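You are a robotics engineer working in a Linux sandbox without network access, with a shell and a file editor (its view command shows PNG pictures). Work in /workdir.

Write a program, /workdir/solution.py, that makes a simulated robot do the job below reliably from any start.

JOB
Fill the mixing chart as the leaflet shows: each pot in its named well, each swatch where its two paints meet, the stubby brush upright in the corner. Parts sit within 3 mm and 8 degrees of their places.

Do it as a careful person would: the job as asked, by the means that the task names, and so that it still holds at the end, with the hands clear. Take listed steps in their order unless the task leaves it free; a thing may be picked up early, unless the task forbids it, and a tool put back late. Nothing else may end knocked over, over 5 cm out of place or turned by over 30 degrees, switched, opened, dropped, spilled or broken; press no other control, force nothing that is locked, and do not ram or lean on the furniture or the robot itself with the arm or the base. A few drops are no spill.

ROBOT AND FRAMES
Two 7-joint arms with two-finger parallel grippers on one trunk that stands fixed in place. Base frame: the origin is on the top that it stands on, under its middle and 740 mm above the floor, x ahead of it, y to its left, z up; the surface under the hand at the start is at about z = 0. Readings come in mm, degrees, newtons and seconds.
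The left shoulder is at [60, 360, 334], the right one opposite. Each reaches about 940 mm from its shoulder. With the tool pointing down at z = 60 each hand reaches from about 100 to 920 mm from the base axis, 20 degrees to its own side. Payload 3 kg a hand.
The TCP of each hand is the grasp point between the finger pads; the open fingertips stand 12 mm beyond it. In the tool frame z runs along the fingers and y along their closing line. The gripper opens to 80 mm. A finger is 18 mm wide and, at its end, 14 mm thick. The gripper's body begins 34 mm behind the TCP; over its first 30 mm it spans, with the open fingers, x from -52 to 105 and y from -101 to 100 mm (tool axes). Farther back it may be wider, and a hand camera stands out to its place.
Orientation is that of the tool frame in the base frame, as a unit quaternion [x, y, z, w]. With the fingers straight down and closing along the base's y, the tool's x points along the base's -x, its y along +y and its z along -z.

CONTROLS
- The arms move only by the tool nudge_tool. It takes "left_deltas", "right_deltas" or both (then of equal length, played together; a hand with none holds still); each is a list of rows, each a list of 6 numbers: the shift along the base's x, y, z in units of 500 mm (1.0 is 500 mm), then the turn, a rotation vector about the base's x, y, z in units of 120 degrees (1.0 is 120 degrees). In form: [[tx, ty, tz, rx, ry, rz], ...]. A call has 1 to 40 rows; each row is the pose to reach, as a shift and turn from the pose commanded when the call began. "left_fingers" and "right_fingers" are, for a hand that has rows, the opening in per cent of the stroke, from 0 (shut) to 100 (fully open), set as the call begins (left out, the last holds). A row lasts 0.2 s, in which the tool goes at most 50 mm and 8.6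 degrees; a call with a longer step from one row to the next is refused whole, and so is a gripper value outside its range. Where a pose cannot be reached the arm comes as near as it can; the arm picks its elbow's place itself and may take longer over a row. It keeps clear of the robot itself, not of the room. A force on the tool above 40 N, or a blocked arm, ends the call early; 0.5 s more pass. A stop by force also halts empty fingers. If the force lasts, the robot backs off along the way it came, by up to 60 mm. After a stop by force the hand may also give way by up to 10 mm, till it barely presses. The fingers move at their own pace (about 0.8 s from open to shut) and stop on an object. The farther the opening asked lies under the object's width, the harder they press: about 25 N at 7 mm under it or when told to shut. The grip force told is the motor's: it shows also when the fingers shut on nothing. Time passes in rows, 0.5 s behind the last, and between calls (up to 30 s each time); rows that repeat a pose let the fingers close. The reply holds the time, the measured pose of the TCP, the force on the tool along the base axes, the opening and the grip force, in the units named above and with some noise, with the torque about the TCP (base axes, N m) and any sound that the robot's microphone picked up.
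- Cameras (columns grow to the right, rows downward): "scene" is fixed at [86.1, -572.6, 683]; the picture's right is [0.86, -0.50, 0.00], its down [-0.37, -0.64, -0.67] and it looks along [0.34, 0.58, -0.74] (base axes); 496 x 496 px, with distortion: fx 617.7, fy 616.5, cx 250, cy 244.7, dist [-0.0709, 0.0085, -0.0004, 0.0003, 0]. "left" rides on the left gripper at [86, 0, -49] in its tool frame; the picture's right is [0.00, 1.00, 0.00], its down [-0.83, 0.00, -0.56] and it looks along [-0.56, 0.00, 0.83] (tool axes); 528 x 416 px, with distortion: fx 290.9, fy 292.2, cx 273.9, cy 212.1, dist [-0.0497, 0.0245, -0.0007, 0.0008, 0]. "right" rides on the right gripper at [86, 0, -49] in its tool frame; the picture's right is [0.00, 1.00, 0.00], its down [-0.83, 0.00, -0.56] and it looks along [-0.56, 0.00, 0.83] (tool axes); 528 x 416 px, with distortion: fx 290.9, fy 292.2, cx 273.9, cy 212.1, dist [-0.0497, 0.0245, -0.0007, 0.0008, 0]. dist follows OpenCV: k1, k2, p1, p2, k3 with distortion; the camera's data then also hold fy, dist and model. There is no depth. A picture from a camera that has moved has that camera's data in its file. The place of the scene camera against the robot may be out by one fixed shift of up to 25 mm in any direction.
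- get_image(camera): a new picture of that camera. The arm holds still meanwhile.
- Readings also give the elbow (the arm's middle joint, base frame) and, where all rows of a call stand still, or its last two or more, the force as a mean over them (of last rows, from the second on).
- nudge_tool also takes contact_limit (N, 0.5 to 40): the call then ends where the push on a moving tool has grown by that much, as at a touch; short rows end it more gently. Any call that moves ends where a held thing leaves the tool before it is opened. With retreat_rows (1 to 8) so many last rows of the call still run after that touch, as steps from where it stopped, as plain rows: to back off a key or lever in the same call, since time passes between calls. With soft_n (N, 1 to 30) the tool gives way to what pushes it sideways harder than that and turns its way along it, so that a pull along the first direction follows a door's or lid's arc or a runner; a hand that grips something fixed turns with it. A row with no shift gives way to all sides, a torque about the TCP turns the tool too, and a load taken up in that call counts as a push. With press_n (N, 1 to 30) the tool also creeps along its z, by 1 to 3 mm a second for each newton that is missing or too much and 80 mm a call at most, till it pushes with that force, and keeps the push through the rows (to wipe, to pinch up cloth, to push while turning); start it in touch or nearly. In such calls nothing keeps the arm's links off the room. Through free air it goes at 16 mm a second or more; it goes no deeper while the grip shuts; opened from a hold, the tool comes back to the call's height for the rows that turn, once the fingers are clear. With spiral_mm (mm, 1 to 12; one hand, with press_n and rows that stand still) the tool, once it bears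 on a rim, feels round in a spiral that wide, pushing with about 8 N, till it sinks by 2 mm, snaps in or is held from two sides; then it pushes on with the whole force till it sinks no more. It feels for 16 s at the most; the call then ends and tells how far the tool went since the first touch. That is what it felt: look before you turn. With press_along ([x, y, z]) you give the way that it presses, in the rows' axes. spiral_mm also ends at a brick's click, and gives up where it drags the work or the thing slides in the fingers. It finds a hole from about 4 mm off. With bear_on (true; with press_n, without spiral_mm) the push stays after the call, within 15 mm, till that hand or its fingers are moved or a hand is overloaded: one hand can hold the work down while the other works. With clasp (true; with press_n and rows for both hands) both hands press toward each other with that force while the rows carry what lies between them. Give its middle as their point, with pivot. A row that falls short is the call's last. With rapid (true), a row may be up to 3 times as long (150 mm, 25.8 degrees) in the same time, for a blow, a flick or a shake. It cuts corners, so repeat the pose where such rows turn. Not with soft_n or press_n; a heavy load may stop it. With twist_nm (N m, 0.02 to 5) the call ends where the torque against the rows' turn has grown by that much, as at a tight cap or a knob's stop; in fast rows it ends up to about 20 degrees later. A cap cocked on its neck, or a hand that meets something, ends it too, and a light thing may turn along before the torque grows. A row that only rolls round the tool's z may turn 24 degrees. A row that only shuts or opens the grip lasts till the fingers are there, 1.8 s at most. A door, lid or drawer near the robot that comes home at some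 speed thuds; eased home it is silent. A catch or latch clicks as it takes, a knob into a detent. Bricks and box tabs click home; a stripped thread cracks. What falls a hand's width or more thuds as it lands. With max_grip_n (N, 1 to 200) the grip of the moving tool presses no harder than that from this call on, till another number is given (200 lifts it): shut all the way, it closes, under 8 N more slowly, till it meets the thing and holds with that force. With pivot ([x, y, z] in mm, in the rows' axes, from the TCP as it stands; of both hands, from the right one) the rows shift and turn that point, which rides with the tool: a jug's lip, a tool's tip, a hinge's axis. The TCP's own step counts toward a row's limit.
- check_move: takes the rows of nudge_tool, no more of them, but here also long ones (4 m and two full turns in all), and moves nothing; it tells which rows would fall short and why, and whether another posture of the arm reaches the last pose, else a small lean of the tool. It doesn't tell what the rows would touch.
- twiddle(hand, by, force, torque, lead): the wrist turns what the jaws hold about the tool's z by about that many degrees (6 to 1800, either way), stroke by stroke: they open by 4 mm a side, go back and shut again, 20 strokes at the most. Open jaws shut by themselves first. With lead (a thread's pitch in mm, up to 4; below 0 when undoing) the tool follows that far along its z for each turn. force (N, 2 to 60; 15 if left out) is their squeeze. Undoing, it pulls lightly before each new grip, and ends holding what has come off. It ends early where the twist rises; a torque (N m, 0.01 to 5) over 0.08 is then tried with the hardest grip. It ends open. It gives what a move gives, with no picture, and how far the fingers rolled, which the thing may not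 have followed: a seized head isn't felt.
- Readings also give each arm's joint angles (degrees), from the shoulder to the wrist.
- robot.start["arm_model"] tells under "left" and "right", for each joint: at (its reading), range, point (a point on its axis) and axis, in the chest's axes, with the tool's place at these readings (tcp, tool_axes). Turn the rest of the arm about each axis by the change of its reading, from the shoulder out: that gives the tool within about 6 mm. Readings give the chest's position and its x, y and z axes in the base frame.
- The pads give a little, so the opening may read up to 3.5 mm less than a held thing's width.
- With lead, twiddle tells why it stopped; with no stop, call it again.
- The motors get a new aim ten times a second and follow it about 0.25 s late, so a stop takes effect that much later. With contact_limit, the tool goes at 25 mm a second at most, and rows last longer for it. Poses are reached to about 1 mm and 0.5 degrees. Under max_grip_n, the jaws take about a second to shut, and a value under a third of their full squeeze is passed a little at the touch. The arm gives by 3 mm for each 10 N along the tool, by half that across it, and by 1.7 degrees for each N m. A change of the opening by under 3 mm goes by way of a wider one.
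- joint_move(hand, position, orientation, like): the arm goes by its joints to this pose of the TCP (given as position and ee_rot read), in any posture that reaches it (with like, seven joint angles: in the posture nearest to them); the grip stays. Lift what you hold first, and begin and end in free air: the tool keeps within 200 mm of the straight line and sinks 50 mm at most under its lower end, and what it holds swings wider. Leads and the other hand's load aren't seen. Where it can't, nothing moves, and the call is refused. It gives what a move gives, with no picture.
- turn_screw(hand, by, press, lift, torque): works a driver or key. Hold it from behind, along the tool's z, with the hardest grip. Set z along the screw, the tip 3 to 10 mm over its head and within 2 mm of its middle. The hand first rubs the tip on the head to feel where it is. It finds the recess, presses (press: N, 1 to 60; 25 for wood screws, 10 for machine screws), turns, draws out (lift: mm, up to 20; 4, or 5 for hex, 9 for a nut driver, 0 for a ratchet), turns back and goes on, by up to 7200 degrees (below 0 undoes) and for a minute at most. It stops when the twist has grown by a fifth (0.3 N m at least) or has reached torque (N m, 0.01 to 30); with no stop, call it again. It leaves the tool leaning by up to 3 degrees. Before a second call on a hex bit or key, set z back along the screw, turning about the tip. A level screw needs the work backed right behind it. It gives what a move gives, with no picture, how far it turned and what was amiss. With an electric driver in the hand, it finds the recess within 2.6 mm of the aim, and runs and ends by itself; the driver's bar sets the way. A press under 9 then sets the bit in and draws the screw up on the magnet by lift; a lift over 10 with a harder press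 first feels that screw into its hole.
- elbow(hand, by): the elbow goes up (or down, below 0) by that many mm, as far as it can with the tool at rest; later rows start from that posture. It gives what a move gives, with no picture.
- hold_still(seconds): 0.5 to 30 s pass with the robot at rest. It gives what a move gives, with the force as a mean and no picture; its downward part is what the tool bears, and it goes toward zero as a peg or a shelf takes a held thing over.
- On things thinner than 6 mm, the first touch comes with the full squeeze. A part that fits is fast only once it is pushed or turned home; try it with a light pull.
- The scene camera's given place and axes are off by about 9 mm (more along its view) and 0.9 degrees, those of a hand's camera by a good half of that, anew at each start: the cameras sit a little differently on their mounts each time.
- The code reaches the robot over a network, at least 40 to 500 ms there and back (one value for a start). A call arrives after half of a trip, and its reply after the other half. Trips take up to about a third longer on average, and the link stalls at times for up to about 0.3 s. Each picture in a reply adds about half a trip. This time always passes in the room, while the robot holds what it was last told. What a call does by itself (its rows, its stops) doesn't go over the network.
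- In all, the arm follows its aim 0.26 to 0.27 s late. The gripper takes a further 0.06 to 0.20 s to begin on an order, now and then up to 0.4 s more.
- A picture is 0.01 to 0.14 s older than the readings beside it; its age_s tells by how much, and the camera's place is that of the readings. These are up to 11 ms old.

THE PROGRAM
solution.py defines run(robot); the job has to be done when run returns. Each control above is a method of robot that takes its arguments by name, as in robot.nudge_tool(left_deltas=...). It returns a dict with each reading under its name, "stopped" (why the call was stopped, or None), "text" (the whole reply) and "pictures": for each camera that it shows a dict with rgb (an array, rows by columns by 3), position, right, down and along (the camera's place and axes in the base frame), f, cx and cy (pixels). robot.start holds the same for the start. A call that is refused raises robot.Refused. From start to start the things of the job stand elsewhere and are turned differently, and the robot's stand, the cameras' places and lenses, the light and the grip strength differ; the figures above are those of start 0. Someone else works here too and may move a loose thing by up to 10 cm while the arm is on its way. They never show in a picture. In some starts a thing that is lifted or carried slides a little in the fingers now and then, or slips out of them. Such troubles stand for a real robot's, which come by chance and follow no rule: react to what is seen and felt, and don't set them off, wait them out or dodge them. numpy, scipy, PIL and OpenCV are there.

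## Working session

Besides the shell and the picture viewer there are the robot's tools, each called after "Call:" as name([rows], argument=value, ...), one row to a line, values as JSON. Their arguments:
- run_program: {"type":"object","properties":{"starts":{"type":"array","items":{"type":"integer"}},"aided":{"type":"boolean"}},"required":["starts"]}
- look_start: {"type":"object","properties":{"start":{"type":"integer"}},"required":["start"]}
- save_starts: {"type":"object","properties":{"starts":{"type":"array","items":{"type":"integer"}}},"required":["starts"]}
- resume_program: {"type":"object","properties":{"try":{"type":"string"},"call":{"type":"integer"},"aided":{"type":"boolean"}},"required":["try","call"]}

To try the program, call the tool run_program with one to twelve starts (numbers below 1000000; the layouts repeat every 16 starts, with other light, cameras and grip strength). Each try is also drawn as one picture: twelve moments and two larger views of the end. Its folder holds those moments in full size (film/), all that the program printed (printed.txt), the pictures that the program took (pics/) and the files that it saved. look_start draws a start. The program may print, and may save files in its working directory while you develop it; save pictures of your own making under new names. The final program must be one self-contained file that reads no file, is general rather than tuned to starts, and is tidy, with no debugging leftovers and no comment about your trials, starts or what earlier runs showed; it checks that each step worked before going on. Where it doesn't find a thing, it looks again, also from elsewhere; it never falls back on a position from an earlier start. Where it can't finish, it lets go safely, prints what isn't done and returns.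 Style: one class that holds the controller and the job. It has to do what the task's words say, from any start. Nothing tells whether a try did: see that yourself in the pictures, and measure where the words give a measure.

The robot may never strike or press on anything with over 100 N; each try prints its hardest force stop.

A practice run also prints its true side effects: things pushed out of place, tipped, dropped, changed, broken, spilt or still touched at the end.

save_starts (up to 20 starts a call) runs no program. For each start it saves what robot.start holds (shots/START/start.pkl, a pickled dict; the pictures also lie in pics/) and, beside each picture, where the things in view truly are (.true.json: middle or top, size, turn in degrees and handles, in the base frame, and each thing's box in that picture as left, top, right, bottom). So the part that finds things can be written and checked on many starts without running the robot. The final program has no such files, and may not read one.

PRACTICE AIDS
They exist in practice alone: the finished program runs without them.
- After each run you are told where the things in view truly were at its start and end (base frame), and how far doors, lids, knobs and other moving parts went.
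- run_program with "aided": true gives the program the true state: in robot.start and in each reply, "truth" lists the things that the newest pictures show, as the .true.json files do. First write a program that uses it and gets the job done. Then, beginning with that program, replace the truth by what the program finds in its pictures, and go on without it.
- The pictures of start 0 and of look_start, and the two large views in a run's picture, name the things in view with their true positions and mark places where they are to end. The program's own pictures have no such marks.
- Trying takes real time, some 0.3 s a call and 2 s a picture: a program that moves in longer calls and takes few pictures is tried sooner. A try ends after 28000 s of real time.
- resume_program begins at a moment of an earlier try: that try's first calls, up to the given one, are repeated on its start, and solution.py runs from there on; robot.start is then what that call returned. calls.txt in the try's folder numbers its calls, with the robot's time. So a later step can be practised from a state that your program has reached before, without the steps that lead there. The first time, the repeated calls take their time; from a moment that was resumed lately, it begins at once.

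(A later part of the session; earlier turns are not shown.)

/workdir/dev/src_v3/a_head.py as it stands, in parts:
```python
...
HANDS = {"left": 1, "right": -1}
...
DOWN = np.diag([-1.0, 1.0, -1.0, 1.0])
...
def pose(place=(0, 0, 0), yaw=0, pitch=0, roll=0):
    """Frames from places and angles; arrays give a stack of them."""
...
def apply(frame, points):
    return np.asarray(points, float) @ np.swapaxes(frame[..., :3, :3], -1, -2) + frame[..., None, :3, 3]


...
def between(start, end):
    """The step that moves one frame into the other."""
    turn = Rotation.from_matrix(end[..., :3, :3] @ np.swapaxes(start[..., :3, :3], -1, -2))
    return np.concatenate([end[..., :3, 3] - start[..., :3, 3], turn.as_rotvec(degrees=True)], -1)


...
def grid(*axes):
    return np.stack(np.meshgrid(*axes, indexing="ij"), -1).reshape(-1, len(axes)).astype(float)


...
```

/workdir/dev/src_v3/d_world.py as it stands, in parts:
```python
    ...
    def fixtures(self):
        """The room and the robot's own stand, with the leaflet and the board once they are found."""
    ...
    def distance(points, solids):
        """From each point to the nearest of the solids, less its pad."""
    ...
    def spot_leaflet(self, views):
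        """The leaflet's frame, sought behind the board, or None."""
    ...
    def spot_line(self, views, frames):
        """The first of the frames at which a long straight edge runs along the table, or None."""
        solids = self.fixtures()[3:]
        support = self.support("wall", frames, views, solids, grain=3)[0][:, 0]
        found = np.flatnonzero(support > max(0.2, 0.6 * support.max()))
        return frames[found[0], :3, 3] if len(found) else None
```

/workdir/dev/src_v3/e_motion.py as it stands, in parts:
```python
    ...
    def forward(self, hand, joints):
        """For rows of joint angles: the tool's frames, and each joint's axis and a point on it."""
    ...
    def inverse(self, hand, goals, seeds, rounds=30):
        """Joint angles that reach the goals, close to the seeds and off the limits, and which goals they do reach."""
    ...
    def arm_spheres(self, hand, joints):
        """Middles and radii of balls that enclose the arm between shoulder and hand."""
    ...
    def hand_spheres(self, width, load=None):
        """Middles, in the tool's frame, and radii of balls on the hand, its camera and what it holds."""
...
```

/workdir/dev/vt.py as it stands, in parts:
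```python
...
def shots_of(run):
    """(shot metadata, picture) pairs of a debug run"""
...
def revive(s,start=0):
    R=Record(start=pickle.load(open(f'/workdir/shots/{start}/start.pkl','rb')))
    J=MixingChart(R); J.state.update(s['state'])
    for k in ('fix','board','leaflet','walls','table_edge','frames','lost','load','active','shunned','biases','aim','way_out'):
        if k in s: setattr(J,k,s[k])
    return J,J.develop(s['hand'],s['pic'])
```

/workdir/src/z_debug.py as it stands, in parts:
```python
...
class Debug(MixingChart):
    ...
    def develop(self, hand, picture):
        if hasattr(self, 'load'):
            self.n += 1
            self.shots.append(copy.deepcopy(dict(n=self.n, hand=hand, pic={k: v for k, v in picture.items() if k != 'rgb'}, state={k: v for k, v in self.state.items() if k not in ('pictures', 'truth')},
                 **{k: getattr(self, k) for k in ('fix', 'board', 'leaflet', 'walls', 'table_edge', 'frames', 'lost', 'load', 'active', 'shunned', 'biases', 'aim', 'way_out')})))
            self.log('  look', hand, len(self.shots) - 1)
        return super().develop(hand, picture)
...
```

```bash
cd /workdir; for s in 16 17 18 24 26; do grep -h -E "SLIP|PLAN|SOUND" runs/015_start$s/log.txt | grep -B1 SLIP | grep -v '^--' | cut -c1-175; done
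```

```text
 120  211.7   542 PLAN green pot [209. 466.  17.] [ 0. -0.  1.] ('left', '[209.2 465.8  26. ] y30 t54', 46, 'final', False)
 132  238.7   570 SLIP nudge_tool green pot [208.4 466.   74.9] y30 t54 None
 161  294.3   697 PLAN black pot [429. 468.  18.] [ 0. -0.  1.] ('left', '[428.7 468.2  26. ] y15 t0', 46, 'final', False)
 171  315.2   719 SLIP nudge_tool black pot [427.8 468.9  76.3] y15 t-0 None
 228  429.1  1013 PLAN black pot [255. 602.  17.] [-0. -0.  1.] ('left', '[255.4 601.6  26. ] y45 t28', 46, 'final', False)
 237  454.0  1035 SLIP nudge_tool black pot [255.5 601.6  76.8] y45 t28 None
 248  468.8  1092 PLAN black pot [247. 604.  17.] [ 0. -0.  1.] ('left', '[247.3 604.3  26. ] y45 t28', 46, 'final', False)
 258  494.0  1117 SLIP joint_move black pot [247.4 603.7  76.1] y45 t28 None
 138  250.9   525 PLAN black pot [392. 463.  17.] [-0. -0.  1.] ('left', '[391.6 463.1  26. ] y-0 t-0', 46, 'final', False)
 149  272.8   550 SLIP joint_move black pot [464.6 274.3  82.8] y-30 t0 None
 159  286.7   585 PLAN black pot [444. 369.  17.] [-0. -0.  1.] ('left', '[444.1 369.1  26. ] y-45 t-0', 46, 'final', False)
 169  308.9   607 SLIP joint_move black pot [444.1 370.1  75. ] y-45 t0 None
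 234  505.1  1023 PLAN pale pink swatch [ 144. -228.   10.] [-0. -0.  1.] ('right', '[ 144.  -227.6   24.2] y86 t48', 38, 'final', False)
 244  537.0  1051 SLIP joint_move pale pink swatch [ 144.7 -227.5   73.4] y86 t48 None
 123  251.6   590 PLAN magenta pot [381. 308.  17.] [-0. -0.  1.] ('left', '[381.  308.2  26. ] y-15 t0', 46, 'final', False)
 133  275.7   614 SLIP joint_move magenta pot [381.9 308.4  74.6] y-15 t0 None
 178  393.6   950 PLAN magenta pot [606. 438.  18.] [ 0. -0.  1.] ('left', '[606.1 437.7  26. ] y-29 t0', 46, 'final', False)
 189  416.2   973 SLIP joint_move magenta pot [604.2 431.9  76.6] y-29 t-0 None
 217  469.0  1074 PLAN green pot [427. 436.  17.] [-0. -0.  1.] ('left', '[427.4 436.   26. ] y-45 t0', 46, 'final', False)
 226  488.5  1091 SLIP nudge_tool green pot [428.9 435.2  76.4] y-45 t0 None
 111  198.5   480 PLAN magenta pot [487. 646.  17.] [-0. -0.  1.] ('left', '[486.8 646.5  26. ] y45 t-0', 46, 'final', False)
 120  215.4   499 SLIP nudge_tool magenta pot [486.5 646.7  75.3] y45 t-0 None
 167  293.1   787 PLAN magenta pot [450. 665.  15.] [-1. -0.  0.] ('left', '[449.6 664.9  17.5] y-35 t40', 56, 'layover', False)
 180  341.6   837 SLIP nudge_tool magenta pot [389.5 616.7  44.4] y-4 t40 None
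 257  484.3  1211 PLAN black pot [127. 462.  17.] [0. 0. 1.] ('left', '[127.5 461.8  26. ] y60 t60', 46, 'final', False)
 269  522.2  1250 SLIP joint_move black pot [351.2 418.9  91.4] y13 t60 None
```

```bash
cd /workdir; show(){ echo "=== $1 $2-$3"; awk -v a=$2 -v b=$3 '$1>=a && $1<=b' runs/015_start$1/log.txt | grep -v -E "$4" | cut -c1-${5:-200}; }; show 23 484 566 "  jm|  look|  fingers 80|REFUSED" 210; show 24 440 452 "xxx" 260
```

```text
=== 23 484-566
 484  963.0  2148   sl [200.7 395.3  67.2] err [ 0.92 -0.2  -0.22  0.04 -0.06  0.13]  F [0.2, 0.9, -1.2] dq 13.0 w 18.0 
 490  967.0  2162 TROUBLE the left arm refuses the way
 497  973.9  2182   sl [201.6 395.1  14.1] err [ 0.5  -0.6  26.2   0.17 -0.01 -0.22] 3 F [0.4, 0.4, -0.8] dq 7.0 w 18.0 stopped in row 2 (
 498  975.4  2183   fingers 26.5 26.7 0.1 F [0.7, 0.2, -0.5]
 499  976.4  2184   sl [201.7 394.9  67. ] err [-0.12  0.15 -0.4   0.02 -0.03 -0.12]  F [0.4, 0.8, -0.6] dq 7.0 w 26.7 
 499  976.4  2184 SEEK brush
 512  995.6  2208 BOARD [-0.83  0.47 -0.04] 0.77 dz -0.28
 512  995.6  2215 SCAN (0.45,) {} {} missing ['brush']
 512  995.6  2245 SCAN (0.25,) {'tumbled': True} {'brush': ([197.0, 392.0, 10.0], -0.0)} missing []
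 512  995.6  2251 PLAN brush [197. 392.  10.] [-1. -0. -0.] ('left', '[208.9 397.1  17.2] y23 t48', 36, 'final', False)
 514 1024.8  2270   fingers 36.0 36.2 0.1 F [-0.3, -0.6, -0.7]
 516 1025.9  2272 TRACK brush loose ok [-0.14 -0.05 -0.   -0.    0.    0.17] sup 0.78
 517 1027.1  2273   sl [208.7 397.   67.2] err [ 0.1  -0.24  0.18 -0.04 -0.06 -0.1 ]  F [-0.6, -0.1, -0.1] dq 0.0 w 36.2 
 518 1029.7  2275   sl [208.7 397.   17.2] err [-0.   -0.24  0.18 -0.04 -0.06 -0.1 ] 5 F [0.2, -0.4, -0.3] dq 13.0 w 36.2 
 519 1031.4  2276   fingers 0 17.9 40.2 F [0.5, 0.0, 0.0]
 520 1032.4  2278   sl [208.7 397.   67.2] err [-0.3   0.42  0.88 -0.   -0.19 -0.08]  F [-0.4, 0.7, 1.0] dq 13.0 w 17.9 
 526 1036.0  2285 TROUBLE the left arm refuses the way
 534 1044.2  2299   sl [208.6 397.   14.5] err [-0.5  -0.1   2.79  0.   -0.   -0.  ] 3 F [0.1, 0.2, 0.8] dq 13.0 w 17.9 stopped in row 3 (
 535 1045.6  2300   fingers 26.4 26.1 0.0 F [0.0, 0.2, 0.0]
 536 1046.8  2301   sl [208.5 397.   67.9] err [ 0.23 -0.27  0.03  0.03 -0.15 -0.01]  F [0.8, 0.4, 0.1] dq 13.0 w 26.1 
 536 1046.8  2301 SEEK brush
 546 1058.6  2317 BOARD [ 0.2   0.07 -0.  ] 0.79 dz -0.19
 546 1058.6  2318 SCAN (0.45,) {} {'brush': ([196.0, 391.0, 10.0], -0.0)} missing []
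 546 1058.6  2320 PLAN brush [196. 391.  10.] [-1.  0. -0.] ('left', '[208.4 396.4  17.2] y23 t48', 36, 'final', False)
 548 1065.3  2325   fingers 36.0 35.8 0.0 F [1.1, 0.4, 0.4]
 550 1066.4  2327 TRACK brush loose ok [-0.36 -0.18 -0.   -0.    0.    0.06] sup 0.76
 551 1067.5  2328   sl [208.  396.2  67.2] err [ 0.15 -0.23  0.08 -0.04 -0.06  0.02]  F [-0.1, 0.4, -1.0] dq 0.0 w 35.8 
 552 1070.2  2330   sl [208.  396.2  17.2] err [-0.15 -0.03  0.28 -0.04 -0.06  0.02] 5 F [0.8, -1.1, -0.3] dq 13.0 w 35.8 
 553 1071.6  2332   fingers 0 18.0 40.3 F [-0.8, -0.2, -0.6]
 554 1072.8  2333   sl [208.  396.2  67.2] err [ 0.69 -0.42 -0.52 -0.03 -0.05  0.02]  F [0.6, 0.4, 0.3] dq 13.0 w 18.0 
 560 1081.7  2353 GAUGE brush SLID [-2.1 -0.3  2.6  0.   1.2 -0. ] 0.61
 563 1084.9  2360 GAUGE brush ok [ 0.4 -0.1  0.1  0.1  0.1 -0. ] 0.58
 563 1084.9  2360 BOARD [0. 0. 0.] 0.15 dz -0.35
 563 1084.9  2360 TROUBLE the board is not where it was
 566 1089.5  2369 GAUGE brush ok [-0.7  0.1 -0.1  0.2  0.1  0. ] 0.64
=== 24 440-452
 440  910.3  1850   sl [369.  -42.4  33.3] err [ 0.15 -0.11  2.45  0.28 -0.28  0.12] 3.5 F [0.5, -0.4, 0.8] dq 2.0 w 21.1 stopped in row 6 (
 440  910.3  1850   peck [ 0.31 -0.04 -0.05] [0.4 0.5 0.8]
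 440  910.3  1850 INSERT mint swatch right True 2 [ 0.31 -0.05 -0.05] [369.1 -42.5  35.8] y90 t0
 441  912.1  1852   fingers 29.6 30.0 0.0 F [0.0, 0.0, -0.3]
 442  913.6  1854   sl [369.  -42.4  85.9] err [ 0.61  0.31 -0.77 -0.28 -0.05  0.09]  F [0.3, 0.0, -0.6] dq 9.0 w 30.0 
 444  914.9  1857   look right 76
 444  914.9  1858 BOARD [-0.03  0.09 -0.01] 0.9 dz -0.21
 444  914.9  1859 TRACK mint swatch seated ok [ 0.17 -0.36  0.    0.   -0.    0.32] sup 0.81
 444  914.9  1895 PLAN grey swatch [ 585. -262.   10.] [0. 0. 1.] ('right', '[ 584.9 -262.2   24.2] y-39 t48', 38, 'final', False)
 445  929.4  1914   jm right [ 452.5 -204.4  297.9] y45 t1 err 0.4 dq 1.0 [ 24. -19.  -2. 144.  -2.  55. -22.] w 30.0 arm [46.] 
 446  931.5  1916   jm right [ 339.8 -370.3  469.6] y-0 t-0 err 0.5 dq 0.0 [ -2. -51.   0. 142.   0.  89.  -2.] w 30.0 arm [31.] 
 447  933.9  1918   jm right [ 512.7 -320.5  341.9] y-17 t22 err 0.7 dq 2.0 [ -2.  -4.   2. 120.  12.  84.  13.] w 30.0 arm [56.] 
 448  937.1  1921   jm right [ 569.2 -281.7  172. ] y-32 t39 err 100.9 dq 17.0 [ -5.  25.   6. 109.  21.  80.  22.] w 30.0 arm [40.] stopped (right hand): the arm was blocked (hand on something outside); the commanded pose is now the measured one
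 448  937.1  1921 STOP joint_move stopped (right hand): the arm was blocked (hand on something outside); the commanded pose is now the measured one [0.7, 0.7, 0.5] [ 569.2 -281.7  172. ] y-32 t39
 448  937.1  1921 TROUBLE the right arm was stopped on its way
 448  937.1  1955 PLAN grey swatch [ 585. -262.   10.] [0. 0. 1.] ('right', '[ 584.9 -262.2   21.5] y51 t0', 60, 'layover', False)
 449  947.5  1963   jm right [ 585.  -262.1   71.9] y51 t-0 err 0.4 dq 1.0 [  9.  24.   2. 130.  -1.  26. -40.] w 30.0 arm [41.] 
 450  949.4  1965   fingers 60.0 60.0 0.0 F [-0.6, -0.2, 0.4]
 452  950.7  1967   look right 77
 452  950.7  1968   track teal swatch loose ok [ 0.64  0.79 -0.   -0.    0.   -0.48] sup 0.88
 452  950.7  1968 TRACK grey swatch loose ok [ 1.06  0.76 -0.    0.   -0.    0.38] sup 0.76
```

```bash
cd /workdir; awk '$1>=478 && $1<=498' runs/015_start23/log.txt | cut -c1-250; cat > /tmp/b1.py <<'EOF'
exec(open('/workdir/dev/vt.py').read())
S=shots_of('015_start24'); J,v=revive(S[76],8)
J.models={h:{k:np.array(x,float) for k,x in S[76]['state']['arm_model'][h].items()} for h in HANDS}
print(J.leaflet,J.walls,J.board[:3,3])
q=np.array([[-5,25,6,109,21,80,22.]]); T=J.forward('right',q)[0][0]; print(T); T[:3,3]=(569.2,-281.7,172)
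sp=J.hand_spheres(30); P=apply(T,sp[0])
for i,b in enumerate(J.fixtures()):
    d=J.distance(P,[b])+b.pad-sp[1]; k=d.argmin()
    if d[k]<120: print(i,d[k].round(),sp[0][k],P[k],apply(inv(J.leaflet),P[k][None]))
EOF
python3 /tmp/b1.py; grep -n "^ *44[5-9]\|^44[5-9]" runs/015_start24/calls.txt | cut -c1-300
```

```text
 478  955.2  2140   fingers 46.0 46.0 0.0 F [0.2, 0.6, 0.6]
 480  956.3  2142   look left 84
 480  956.3  2143 TRACK brush loose ok [-0.59 -0.47 -0.   -0.    0.    2.96] sup 0.79
 481  957.5  2144   sl [200.8 395.4  67.2] err [ 0.53  0.13 -0.02  0.04  0.06 -0.18]  F [0.4, -0.3, 0.0] dq 2.0 w 46.0 
 482  960.1  2145   sl [200.8 395.4  17.2] err [-0.37 -0.27 -0.12  0.04  0.06 -0.18] 5 F [0.3, -0.5, -0.3] dq 13.0 w 46.0 
 483  961.8  2147   fingers 0 18.0 40.0 F [0.1, 0.7, 0.5]
 484  963.0  2148   sl [200.7 395.3  67.2] err [ 0.92 -0.2  -0.22  0.04 -0.06  0.13]  F [0.2, 0.9, -1.2] dq 13.0 w 18.0 
 485  963.0  2151 REFUSED joint_move left ('[427.3 295.5 116.6] y-165 t-42', array([[   2.,   16.,    2.,  133.,   13.,   72., -169.]]), 'arm', array([49.]), 'hand', array([26.])) it found no way there; nothing moved
 486  965.0  2154   jm left [201.6 395.1  67. ] y24 t48 err 0.0 dq 0.0 [-18.   5.   0. 168.   5.  55.   1.] w 18.0 arm [20.] 
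 487  965.0  2156 REFUSED joint_move left ('[427.3 295.5 116.6] y-165 t-42', array([[   2.,   16.,    2.,  133.,   13.,   72., -169.]]), 'arm', array([49.]), 'hand', array([26.])) it found no way there; nothing moved
 488  965.0  2158 REFUSED joint_move left ('[427.3 295.5 116.6] y-165 t-42', array([[   2.,   16.,    2.,  133.,   13.,   72., -169.]]), 'arm', array([49.]), 'hand', array([26.])) it found no way there; nothing moved
 489  967.0  2161   jm left [201.6 395.1  67. ] y24 t48 err 0.0 dq 0.0 [-18.   5.   0. 168.   5.  55.   1.] w 18.0 arm [20.] 
 490  967.0  2162 REFUSED joint_move left ('[427.3 295.5 116.6] y-165 t-42', array([[   2.,   16.,    2.,  133.,   13.,   72., -169.]]), 'arm', array([49.]), 'hand', array([26.])) it found no way there; nothing moved
 490  967.0  2162 TROUBLE the left arm refuses the way
 491  967.0  2170 REFUSED joint_move left ('[306.5 477.9 102.6] y-156 t-42', array([[ -25.,    7.,   -0.,  150.,   -1.,   65., -181.]]), 'arm', array([55.]), 'hand', array([119.])) it found no way there; nothing moved
 492  969.9  2173   jm left [201.6 395.1  67. ] y24 t48 err 0.0 dq 0.0 [-18.   5.   0. 168.   5.  55.   1.] w 18.0 arm [20.] 
 493  969.9  2174 REFUSED joint_move left ('[306.5 477.9 102.6] y-156 t-42', array([[ -25.,    7.,   -0.,  150.,   -1.,   65., -181.]]), 'arm', array([55.]), 'hand', array([119.])) it found no way there; nothing moved
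 494  969.9  2175 REFUSED joint_move left ('[306.5 477.9 102.6] y-156 t-42', array([[ -25.,    7.,   -0.,  150.,   -1.,   65., -181.]]), 'arm', array([55.]), 'hand', array([119.])) it found no way there; nothing moved
 495  971.7  2178   jm left [201.6 395.1  67. ] y24 t48 err 0.0 dq 0.0 [-18.   5.   0. 168.   5.  55.   1.] w 18.0 arm [20.] 
 496  971.7  2179 REFUSED joint_move left ('[306.5 477.9 102.6] y-156 t-42', array([[ -25.,    7.,   -0.,  150.,   -1.,   65., -181.]]), 'arm', array([55.]), 'hand', array([119.])) it found no way there; nothing moved
 497  973.9  2182   sl [201.6 395.1  14.1] err [ 0.5  -0.6  26.2   0.17 -0.01 -0.22] 3 F [0.4, 0.4, -0.8] dq 7.0 w 18.0 stopped in row 2 (
 498  975.4  2183   fingers 26.5 26.7 0.1 F [0.7, 0.2, -0.5]
[[  0.02   0.49  -0.87 559.82]
 [ -1.     0.01  -0.02  23.66]
 [ -0.     0.87   0.49   6.84]
 [  0.     0.     0.     1.  ]] [np.float64(751.5193690495846), np.float64(613.9389577478157)] [351.39  19.41  22.  ]
[[  -0.67    0.53   -0.52  567.62]
 [   0.37    0.84    0.38 -281.15]
 [   0.64    0.06   -0.77  170.63]
 [   0.      0.      0.      1.  ]]
1 36.0 [   0.    0. -195.] [ 669.63 -356.42  321.52] [[381.48 324.88  66.84]]
12 36.0 [-18.  96. -39.] [ 652.45 -222.33  196.62] [[247.4  208.77  17.66]]
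445:445 929.4 s joint_move
446:446 931.5 s joint_move
447:447 933.9 s joint_move
448:448 937.1 s joint_move
449:449 947.5 s joint_move
```

View /workdir/runs/015_start24/film.png

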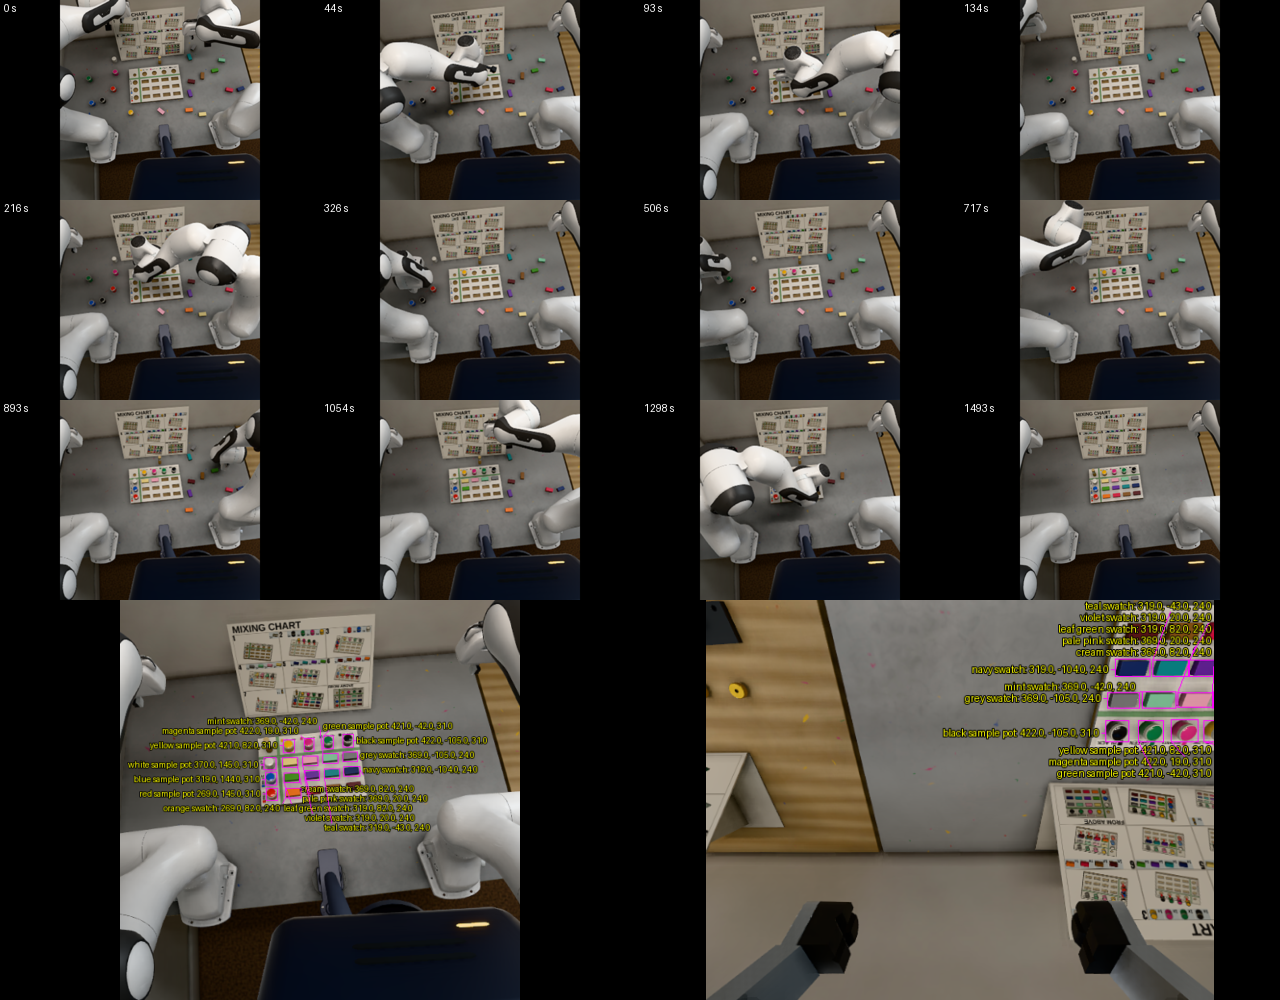

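```bash
cd /workdir; cat > /tmp/b1.py <<'EOF'
exec(open('/workdir/dev/vt.py').read())
S=shots_of('015_start24'); J,v=revive(S[76],8)
J.models={h:{k:np.array(x,float) for k,x in S[76]['state']['arm_model'][h].items()} for h in HANDS}
print(pickle.load(open('dev/world8.pkl','rb'))[2][1:], J.walls)
q0=np.array([-2,-4,2,120,12,84,13.]); G=pose((584.9,-262.2,74.2),-39)@DOWN@pose(pitch=48)
G2=pose((584.9,-262.2,74.2),-39)@DOWN@pose(pitch=-48)
G=G if G[2,0]>0 else G2
q1=J.inverse('right',G[None],np.array([[-5,35,6,109,21,80,22.]]))[0][0]; print(q1)
sp=J.hand_spheres(30); F=J.fixtures()
for s in np.linspace(.5,1,11):
    q=(q0+s*(q1-q0))[None]; T=J.forward('right',q)[0][0]; P=apply(T,sp[0]); m,r=J.arm_spheres('right',q)
    out=[]
    for i in (1,12):
        b=F[i]; d=J.distance(P,[b])+b.pad-sp[1]; k=d.argmin(); e=J.distance(m[0],[b])+b.pad-r
        out+=[d[k].round(),sp[0][k],e.min().round(),e.argmin()]
    print(T[:3,3].round(),q[0].round(),*out)
print(apply(inv(T),m[0]).round(),r)
EOF
python3 /tmp/b1.py; for s in 16 17 18 19 20 21 22 23 24 25 26 27; do grep -h " CAL " runs/015_start$s/log.txt | sed 's/\[array.*)\] //' | cut -c19-150; done; python3 - <<'EOF'
import pickle,numpy as np
for s in range(16):
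    b,f,(l,w,e),fr=pickle.load(open(f'/workdir/dev/world{s}.pkl','rb')); print(s,np.round(w),round(e),l[:3,3].round(),end=' | ')
EOF
```

```text
([np.float64(732.0), np.float64(626.733203941669)], np.float64(-584.266796058331)) [np.float64(751.5193690495846), np.float64(613.9389577478157)]
[-5.39 41.79  6.94 99.12 24.64 79.74 26.91]
[ 570. -292.  219.] [ -4.  19.   4. 110.  18.  82.  20.] 43.0 [   0.    0. -195.] 82.0 2 58.0 [-18.  96. -39.] 120.0 2
[ 573. -289.  205.] [ -4.  21.   5. 109.  19.  82.  21.] 37.0 [   0.    0. -195.] 78.0 2 49.0 [-18.  96. -39.] 112.0 2
[ 576. -286.  191.] [ -4.  23.   5. 107.  20.  81.  21.] 32.0 [   0.    0. -195.] 74.0 2 41.0 [-18.  96. -39.] 105.0 2
[ 579. -283.  177.] [ -4.  26.   5. 106.  20.  81.  22.] 27.0 [   0.    0. -195.] 69.0 12 35.0 [-18.  96. -39.] 99.0 2
[ 581. -280.  163.] [ -4.  28.   5. 105.  21.  81.  23.] 23.0 [   0.    0. -195.] 63.0 12 29.0 [ -6.  96. -39.] 93.0 2
[ 583. -277.  148.] [ -5.  30.   6. 104.  21.  81.  23.] 19.0 [   0.    0. -195.] 57.0 12 23.0 [  6.  96. -39.] 88.0 2
[ 584. -274.  134.] [ -5.  33.   6. 103.  22.  81.  24.] 16.0 [   0.    0. -195.] 52.0 12 18.0 [ 18.  96. -39.] 83.0 2
[ 585. -271.  119.] [ -5.  35.   6. 102.  23.  80.  25.] 13.0 [   0.    0. -195.] 47.0 12 13.0 [ 18.  96. -39.] 79.0 2
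[ 585. -268.  104.] [ -5.  37.   6. 101.  23.  80.  26.] 11.0 [   0.    0. -195.] 42.0 12 12.0 [ 18.  96. -39.] 76.0 2
[ 585. -265.   89.] [ -5.  39.   7. 100.  24.  80.  26.] 9.0 [   0.    0. -195.] 39.0 12 10.0 [ 18.  96. -39.] 74.0 2
[ 585. -262.   74.] [-5. 42.  7. 99. 25. 80. 27.] 8.0 [   0.    0. -195.] 35.0 12 9.0 [ 18.  96. -39.] 70.0 12
[[ 460. -336.  -89.]
 [ 477. -301. -176.]
 [   0.   -0. -100.]
 [  78.  -40. -207.]
 [ 149.  -76. -221.]
 [ 219. -111. -235.]
 [ 289. -147. -250.]
 [ 359. -182. -264.]
 [ 388. -286. -222.]
 [  47. -102. -207.]
 [ 128. -138. -223.]
 [ 436. -209. -181.]
 [ 110.   23. -207.]
 [ 187.  -22. -223.]] [65 70 52 62 62 62 62 62 65 55 45 65 55 45]
CAL 11 [351.45 169.47  22.02] -89.96 [734. 772.] -424 [538.06 205.44   5.28]
CAL 11 [350.1  170.82  22.04] -90.0 [742. 785.] -423 [525.3  225.29   5.19]
CAL 11 [351.45  69.66  22.02] -90.07 [747. 675.] -524 [562.7  124.56   5.5 ]
CAL 10 [300.5   69.67  22.02] -89.95 [714. 678.] -530 [514.58  68.4    5.87]
CAL 11 [351.54 169.77  22.03] -90.0 [744. 774.] -428 [536.19 178.63   5.49]
CAL 9 [351.85 119.57  22.01] -90.0 [742. 734.] -474 [573.42  76.95   6.19]
CAL 11 [351.69  69.36  22.02] -90.08 [740. 667.] -523 [547.32  98.73   5.88]
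CAL 9 [350.16 169.29  22.01] -90.04 [740. 765.] -422 [543.71 176.06   4.3 ]
CAL 11 [350.43  19.04  22.02] -90.02 [752. 614.] -576 [561.52  23.21   6.71]
CAL 8 [350.01 169.56  22.01] -89.94 [744. 772.] -430 [571.96 163.71   6.46]
CAL 11 [350.22 169.44  22.03] -89.91 [740. 756.] -425 [544.18 166.67   4.73]
CAL 11 [350.8  170.85  22.02] -89.99 [757. 762.] -428 [566.57 185.1    6.51]
0 [732. 779.] -438 [539. 203.   6.] | 1 [732. 780.] -437 [525. 220.   5.] | 2 [729. 678.] -533 [544. 117.   6.] | 3 [684. 689.] -537 [492.  70.   7.] | 4 [726. 786.] -434 [526. 186.   6.] | 5 [735. 733.] -487 [563.  72.   6.] | 6 [729. 676.] -538 [543.  95.   6.] | 7 [732. 782.] -438 [542. 169.   5.] | 8 [732. 627.] -584 [543.  19.   6.] | 9 [726. 783.] -437 [551. 170.   5.] | 10 [732. 780.] -437 [540. 170.   5.] | 11 [738. 785.] -438 [545. 183.   9.] | 12 [726. 690.] -536 [533. -14.   9.] | 13 [732. 577.] -637 [536. -19.   7.] | 14 [723. 783.] -437 [552. 171.   5.] | 15 [729. 733.] -484 [543. 108.   6.] | 
```

```bash
cd /workdir; cat > /tmp/b2.py <<'EOF'
exec(open('/workdir/dev/vt.py').read())
import json
cv2.setNumThreads(1)
for s in map(int,sys.argv[1:]):
    S=shots_of(f'015_start{s}'); last=S[-1]; J,_=revive(last,s%16); J.frames={}
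    k=next(i for i,x in enumerate(S) if x['leaflet'] is not None)
    cal=next(x for x in S if not np.allclose(x['fix']['left'],np.eye(4))); J.board=cal['board']
    def dv(i): J.state.update(S[i]['state']); return J.develop(S[i]['hand'],S[i]['pic'])
    views=[dv(k-1)]; aside=[dv(k)]; left=[dv(k+1)]
    old=(J.leaflet[:3,3].round(),np.round(J.walls),round(J.table_edge))
    middle=J.board[:3,3]; J.leaflet=J.spot_leaflet(views); J.walls=[2000,2000]
    back = J.spot_line(views + aside, pose(grid(np.arange(J.leaflet[0, 3] + 100, 1100, 3), middle[1], 0), 90))
    edge = J.spot_line(aside, pose(grid(380, np.arange(middle[1] - 250, -1100, -3), 0)))
    side = J.spot_line(left, pose(grid(380, np.arange(middle[1] + 250, 1200, 3), 0)))
    tr=[t for f in glob.glob(f'shots/{s%16}/pics/*.true.json') for t in (lambda d: d if isinstance(d,list) else d.get('things',[]))(json.load(open(f))) if 'leaflet' in str(t.get('name'))]
    mid=apply(J.leaflet,[(0,148.5,0)])[0]
    print(s,k,old,'new',J.leaflet[:3,3].round(),back[0].round(),side[1].round(),edge[1].round(),'mid',mid.round(),tr and {k:v for k,v in tr[0].items() if k in('centre','middle','size')},between(pose(),J.fix['right']).round(1),flush=True)
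EOF
export OMP_NUM_THREADS=1; (python3 /tmp/b2.py 16 17 18 19 20 21 > /tmp/pa.txt 2>&1 & python3 /tmp/b2.py 22 23 24 25 26 27 > /tmp/pb.txt 2>&1; wait); cat /tmp/pa.txt /tmp/pb.txt | sed 's/array//g'
```

```text
16 2 (([537., 206.,   7.]), ([734., 772.]), -424) new [543. 206.   5.] 742.0 773.0 -441.0 mid [617. 205. 134.] [] [ 0.7  2.   3.3 -0.2  0.1 -0.4]
17 2 (([524., 225.,   5.]), ([742., 785.]), -423) new [524. 225.   5.] 741.0 781.0 -436.0 mid [598. 216. 133.] [] [-0.3  1.4  0.1  0.3 -0.   0.2]
18 2 (([560., 122.,   6.]), ([747., 675.]), -524) new [555. 123.   5.] 745.0 674.0 -540.0 mid [630. 126. 133.] [] [-4.7  2.1  5.8  0.4  0.1 -0.1]
19 2 (([515.,  67.,   6.]), ([714., 678.]), -530) new [495.  70.   6.] 691.0 674.0 -537.0 mid [567.  70. 136.] [] [-0.8 -5.3  5.2  1.  -0.1  0.1]
20 2 (([536., 181.,   5.]), ([744., 774.]), -428) new [537. 181.   5.] 742.0 765.0 -437.0 mid [610. 176. 134.] [] [ 1.1 -0.6 -5.5  0.4  0.2  0.1]
21 2 (([575.,  74.,   6.]), ([742., 734.]), -474) new [565.  76.   5.] 743.0 724.0 -487.0 mid [638.  77. 134.] [] [ 3.5 -0.9 11.9 -0.3 -0.6  0.1]
22 2 (([546., 104.,   7.]), ([740., 667.]), -523) new [554.  99.   5.] 744.0 676.0 -538.0 mid [628.  96. 134.] [] [ 2.5  8.8  5.4  0.4 -0.3  0.2]
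23 2 (([541., 175.,   4.]), ([740., 765.]), -422) new [547. 167.   6.] 743.0 776.0 -438.0 mid [621. 167. 134.] [] [-6.5 -0.8 12.2 -0.2 -0.  -0. ]
24 2 (([560.,  24.,   7.]), ([752., 614.]), -576) new [553.  22.   5.] 743.0 623.0 -588.0 mid [627.  24. 134.] [] [ 2.1 -1.5 -0.8  0.5 -0.2  0.3]
25 2 (([573., 167.,   6.]), ([744., 772.]), -430) new [560. 174.   5.] 741.0 765.0 -437.0 mid [634. 174. 134.] [] [ 0.9 -4.3 11.6 -0.3  0.2  0.1]
26 2 (([542., 166.,   4.]), ([740., 756.]), -425) new [544. 174.   7.] 740.0 767.0 -438.0 mid [616. 173. 137.] [] [ 3.2  0.9 -8.3  0.2 -0.   0.3]
27 2 (([567., 187.,   6.]), ([757., 762.]), -428) new [554. 188.   5.] 744.0 769.0 -436.0 mid [629. 187. 133.] [] [-0.7  0.8  6.4  0.6  0.2 -0.8]
```

```bash
cd /workdir; show(){ echo "=== $1 $2-$3"; awk -v a=$2 -v b=$3 '$1>=a && $1<=b' runs/015_start$1/log.txt | grep -v -E "$4" | cut -c19-${5:-200}; }; X="  jm|  look|  fingers 80|REFUSED|BOARD|  track"; show 21 443 451 "$X"; show 24 664 675 "$X"; show 25 454 495 "$X"; show 27 200 234 "$X"; grep SCAN runs/015_start27/log.txt | head -3 | sed 's/{.*}//' | cut -c1-200
```

```text
=== 21 443-451
TRACK orange swatch seated ok [ 0.09 -0.49  0.    0.    0.   -0.08] sup 0.84
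PLAN crimson swatch [146. 100.  10.] [ 0. -0.  1.] ('right', '[146.5  99.5  21.5] y-160 t0', 38, 'final', False)
  fingers 38.0 38.5 0.2 F [0.6, 0.6, -0.7]
TRACK crimson swatch loose ok [-0.95  0.22 -0.   -0.   -0.   -0.24] sup 0.84
  sl [145.5  99.7  71.5] err [-0.03 -0.13 -0.1   0.11  0.02 -0.01]  F [-1.6, -0.6, 0.5] dq 1.0 w 38.5 
  sl [145.5  99.7  21.5] err [-0.23 -0.83 -0.    0.11  0.02 -0.01] 5 F [0.0, -0.3, 0.4] dq 9.0 w 38.5 
  fingers 0 0.0 20.5 F [0.1, -0.5, 0.8]
  fingers 8.7 8.2 0.0 F [0.4, 0.3, 1.0]
TROUBLE the fingers got no hold of the crimson swatch
=== 24 664-675
  sl [268.5 -42.3  33.6] err [ 0.19 -0.4   9.17 -0.07  0.04  0.2 ] 3.5 F [0.5, -0.7, -0.3] dq 1.0 w 20.9 stopped in row 4 (
  peck [0.08 0.31 6.67] [-0.7 -0.5 -0.3]
STOP nudge_tool stopped in row 2 (left hand): it sank and bears again, or is held from two sides; the commanded pose is now the measured one [0.5, -0.1, 0.1] [268.8 -42.9  36. ] y-90
INSERT brown swatch left True 4 [-0.08  0.22 -0.13] [268.8 -42.9  36. ] y-90 t1
  fingers 29.4 28.9 0.0 F [-0.1, -0.3, 1.0]
  sl [268.8 -42.9  86.2] err [-1.    2.   -0.89 -0.16  0.    0.  ]  F [-0.9, 0.3, -0.3] dq 9.0 w 28.9 
TRACK brown swatch seated ok [-0.22  0.18  0.   -0.    0.   -0.63] sup 0.81
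PLAN maroon swatch [ 340. -207.   10.] [0. 0. 1.] ('left', '[ 339.6 -206.7   21.5] y-106 t0', 38, 'final', False)
  fingers 38.0 38.0 0.1 F [0.4, -0.4, 0.9]
TRACK maroon swatch loose ok [ 0.73 -1.43  0.    0.   -0.    0.11] sup 0.86
  sl [ 340.4 -208.2   71.5] err [ 0.13  0.77 -0.3  -0.23  0.11  0.25]  F [0.0, 0.2, 0.5] dq 0.0 w 38.0 
  sl [ 340.4 -208.2   21.5] err [ 1.53  3.07  1.8  -0.23  0.11  0.25] 5 F [-0.3, -0.5, -0.1] dq 6.0 w 38.0 
TROUBLE the fingers got no hold of the maroon swatch
=== 25 454-495
  sl [269.5 170.4  85.8] err [-0.37 -1.27 -1.88  0.   -0.11  0.09]  F [-0.8, -0.2, -0.5] dq 7.0 w 29.4 
TRACK crimson swatch seated ok [-0.3  -0.41  0.    0.    0.    0.24] sup 0.82
PLAN brown swatch [435. -25.  10.] [-0. -0.  1.] ('right', '[434.6 -24.8  21.5] y-7 t0', 38, 'final', False)
  fingers 38.0 38.3 0.0 F [0.5, 0.4, 0.1]
TRACK brown swatch loose ok [ 0.22 -0.1   0.   -0.   -0.   -0.4 ] sup 0.86
  sl [434.8 -24.9  71.5] err [-0.13  0.8  -0.6  -0.11  0.01 -0.06]  F [0.7, -0.6, 0.0] dq 1.0 w 38.3 
  sl [434.8 -24.9  21.5] err [-1.33  1.   12.8  -0.    0.    0.05] 5 F [-0.6, -0.2, 1.7] dq 6.0 w 38.3 stopped in row 2 (
TROUBLE the fingers got no hold of the brown swatch
  sl [434.5 -24.7  71.5] err [-0.1  -0.05 -0.8  -0.12 -0.11  0.04]  F [0.5, 0.2, 0.1] dq 6.0 w 38.3 
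SEEK brown swatch
SCAN (0.45,) {} {'brown swatch': ([434.0, -25.0, 10.0], 1.0)} missing []
PLAN brown swatch [434. -25.  10.] [ 0. -0.  1.] ('right', '[434.5 -24.8  21.5] y173 t0', 38, 'final', False)
  fingers 38.0 37.7 0.0 F [-0.6, -0.5, 0.2]
TRACK brown swatch loose ok [-0.08  0.67 -0.   -0.   -0.   -0.68] sup 0.84
  sl [434.4 -24.2  71.5] err [-0.19  0.45 -1.1  -0.01 -0.11 -0.01]  F [0.5, -0.5, 0.3] dq 1.0 w 37.7 
  sl [434.4 -24.2  21.5] err [ 0.61 -0.15  5.   -0.01 -0.11  0.11] 5 F [0.2, -1.5, -0.1] dq 7.0 w 37.4 stopped in row 2 (
TROUBLE the fingers got no hold of the brown swatch
  sl [434.5 -24.2  71.5] err [ 2.66 -1.41  0.4  -0.01 -0.09 -0.03]  F [0.6, -0.3, 0.0] dq 7.0 w 37.4 
SEEK brown swatch
SCAN (0.45,) {} {'brown swatch': ([434.0, -25.0, 10.0], 1.0)} missing []
PLAN brown swatch [434. -25.  10.] [ 0. -0.  1.] ('left', '[434.4 -24.9  23.4] y173 t15', 38, 'final', False)
  fingers 38.0 37.8 0.0 F [-0.5, 0.4, -0.2]
=== 27 200-234
TRACK red pot loose ok [ 0.6   0.32 -0.   -0.    0.    0.  ] sup 0.88
  sl [552.4 446.6  76. ] err [ 0.52 -0.16  0.    0.22 -0.12  0.25]  F [0.0, -0.2, -0.1] dq 0.0 w 46.2 
  sl [552.4 446.6  26. ] err [ 0.72 -0.16  0.3   0.12 -0.06  0.14] 5 F [0.0, -0.2, 0.5] dq 7.0 w 46.2 
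  fingers 0 29.0 26.9 F [1.0, -0.2, 0.1]
  sl [552.6 446.5  76. ] err [-1.56  0.38  0.7   0.09 -0.05  0.1 ]  F [0.0, -0.4, 0.1] dq 7.0 w 29.0 
GAUGE red pot ok [ 1.7 -1.2 -0.1 -0.3 -0.6 -0. ] 0.84
  sl [269.1 294.7  51.9] err [-0.17  0.75 -0.39  0.12 -0.17  0.05] 6 F [-1.6, 0.8, 0.3] dq 8.0 w 29.0 
  sl [269.1 294.7  37.9] err [ 0.53 -0.25  3.51  0.12 -0.17  0.05] 3.5 F [0.6, -0.3, 0.5] dq 4.0 w 29.0 stopped in row 6 (
  peck [0.15 0.08 1.01] [-0.66  0.13  0.5 ]
INSERT red pot left True 1 [0.15 0.08 1.01] [269.6 294.4  41.4] y-15 t39
  fingers 37.5 38.1 0.1 F [0.2, 0.2, 0.0]
  sl [269.2 294.6  90.2] err [-1.4   1.01 -0.05 -0.16 -0.09  0.01]  F [0.4, 0.6, -1.0] dq 11.0 w 38.1 
TRACK red pot seated LOST [-2.36  0.06 -0.72  0.51  8.19  0.53] sup 0.77
SEEK red pot
SCAN (0.45,) {} {'red pot': ([269.0, 300.0, 28.0], 0.97)} missing []
PLAN red pot [269. 300.  28.] [-0.05  0.25  0.97] ('right', '[269.  298.2  36.6] y137 t0', 46, 'final', False)
  fingers 46.0 46.0 0.1 F [-0.1, 0.9, 0.3]
TRACK red pot loose ok [  0.58  -3.63   1.9  -11.3   -1.36  -8.72] sup 0.82
  sl [269.2 296.3  88.8] err [ 0.62  0.21 -0.18 -0.14 -0.05 -0.11]  F [-0.5, 0.7, -0.2] dq 18.0 w 46.0 
  sl [269.2 296.3  38.8] err [-0.18  1.11  0.92 -0.02 -0.1  -0.06] 5 F [-0.2, -0.9, 0.2] dq 5.0 w 46.0 stopped in row 2 (
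TROUBLE the fingers got no hold of the red pot
  sl [269.1 296.6  88.8] err [-0.73  0.93 -1.48 -0.02 -0.07 -0.04]  F [-0.6, 0.6, -0.5] dq 5.0 w 46.1 
SEEK red pot
  77  136.8   425 SCAN (0.1,)  missing []
 225  482.7  1091 SCAN (0.45,)  missing []
 248  541.8  1211 SCAN (0.45,)  missing []
```

```bash
cd /workdir; show(){ echo "=== $1 $2-$3"; awk -v a=$2 -v b=$3 '$1>=a && $1<=b' runs/015_start$1/log.txt | grep -v -E "$4" | cut -c1-${5:-200}; }; X="  jm|  fingers 80|REFUSED|BOARD|  track|  sl"; show 19 124 150 "$X"; show 19 505 560 "$X"; awk '$1>=561 && $1<=563' runs/015_start23/log.txt | cut -c1-150
```

```text
=== 19 124-150
 128  231.6   524   look left 29
 128  231.6   527 GAUGE green pot ok [-0.1  0.2  0.1  0.   0.1 -0. ] 0.87
 130  236.4   535   peck [-0.49 -0.57  6.58] [-0.09  1.58 -1.4 ]
 132  239.3   539   peck [0.49 0.4  6.58] [-0.84 -0.81 -1.3 ]
 134  241.6   542   peck [-0.5   0.57  6.78] [1.08 0.54 0.  ]
 136  243.8   545   peck [ 0.62 -0.36  6.58] [ 0.9  -0.14  0.4 ]
 137  257.7   570 STOP nudge_tool stopped in row 2 (left hand): the arm was blocked (hand on something outside); the commanded pose is now the measured one [-1.5, -0.4, -0.8] [372.2   6.6  40.4] y16 t
 137  257.7   570 INSERT green pot left True 4 [-2.08  1.65  0.48] [372.2   6.6  40.4] y16 t54
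 138  259.1   572   fingers 37.5 38.1 0.1 F [-0.3, 0.2, 0.3]
 141  261.2   575   look left 30
 141  261.2   576 TRACK green pot seated ok [ 0.61 -0.55 -0.   -0.    0.   -0.  ] sup 0.85
 141  261.2   581 PLAN black pot [296. 354.  17.] [-0. -0.  1.] ('right', '[296.4 353.8  26. ] y45 t0', 46, 'final', False)
 147  277.9   597   fingers 46.0 46.0 0.0 F [-0.8, 0.0, 0.1]
 149  279.0   600   look right 31
 149  279.0   601 TRACK black pot loose ok [ 0.68 -0.48  0.    0.    0.   -0.  ] sup 0.87
=== 19 505-560
 506  960.7  2057   look right 84
 509  963.8  2062   look right 85
 512  969.1  2069   look right 86
 512  969.1  2082 SCAN (0.45,) {} {} missing ['maroon swatch']
 512  969.1  2097 SCAN (0.25,) {'tumbled': True} {'maroon swatch': ([224.0, -55.0, 31.0], 0.92)} missing []
 512  969.1  2108 PLAN maroon swatch [224. -55.  31.] [-0.16  0.36  0.92] None
 512  969.1  2116 PLAN navy swatch [271. -55.  24.] [0. 0. 1.] ('right', '[270.7 -55.1  35.5] y90 t0', 38, 'layover', True)
 514  996.6  2135   fingers 38.0 37.5 0.0 F [-0.5, 0.5, 0.6]
 516  997.7  2137   look right 87
 516  997.7  2138 TRACK navy swatch seated ok [ 0.3  -0.72  0.    0.    0.   -0.01] sup 0.84
 519 1003.1  2143   fingers 0 20.8 31.7 F [0.3, -1.0, 1.3]
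 523 1007.7  2153   look right 88
 523 1007.7  2156 GAUGE navy swatch ok [-0.1 -0.  -0.1  0.  -0.1  0.2] 0.80
 526 1013.9  2163   fingers 29.3 29.4 0.1 F [0.1, 0.3, 0.7]
 529 1016.1  2166   look right 89
 529 1016.1  2167 TRACK navy swatch loose ok [ 0.41 -0.2  -0.   -0.    0.   -0.29] sup 0.86
 529 1016.1  2172 PLAN maroon swatch [224. -55.  31.] [-0.16  0.36  0.92] ('left', '[228.4 -52.5  41.5] y-90 t0', 38, 'final', False)
 534 1027.6  2182   fingers 38.0 37.9 0.0 F [-0.3, -0.5, 0.8]
 536 1028.7  2184   look left 90
 536 1028.7  2184 TRACK maroon swatch loose ok [-1.81  0.65 -1.66 11.65  0.4  -3.35] sup 0.83
 539 1034.7  2191   fingers 0 23.4 32.4 F [-4.5, 0.1, 3.7]
 544 1042.2  2202   look left 91
 544 1042.2  2203 GAUGE maroon swatch UNSEEN [0. 0. 0. 0. 0. 0.] 0.18
 546 1047.2  2209   fingers 29.9 30.3 0.1 F [0.1, 0.8, 0.1]
 549 1049.5  2211   look left 92
 549 1049.5  2211 TRACK maroon swatch loose ok [-5.56  6.55 -0.    0.    0.   -2.07] sup 0.87
 549 1049.5  2214 PLAN maroon swatch [414. 395.  10.] [-0. -0.  1.] ('left', '[414.  394.6  21.5] y58 t0', 38, 'final', False)
 551 1054.9  2217   fingers 38.0 38.3 0.1 F [-0.5, 0.6, -0.1]
 553 1056.0  2219   look left 93
 553 1056.0  2219 TRACK maroon swatch loose ok [ 0.58 -0.32  0.    0.   -0.   -0.13] sup 0.83
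 556 1061.4  2224   fingers 0 21.3 32.5 F [0.0, -0.1, 0.6]
 561 1083.8  2356   jm left [426.4 301.  114.5] y-135 t-41 err 0.3 dq 2.0 [  -5.   12.    3.  141.   29.   63. -159.] w 17.9 arm [53.] 
 563 1084.9  2359   look left 94
 563 1084.9  2360 GAUGE brush ok [ 0.4 -0.1  0.1  0.1  0.1 -0. ] 0.58
 563 1084.9  2360 BOARD [0. 0. 0.] 0.15 dz -0.35
 563 1084.9  2360 TROUBLE the board is not where it was
```

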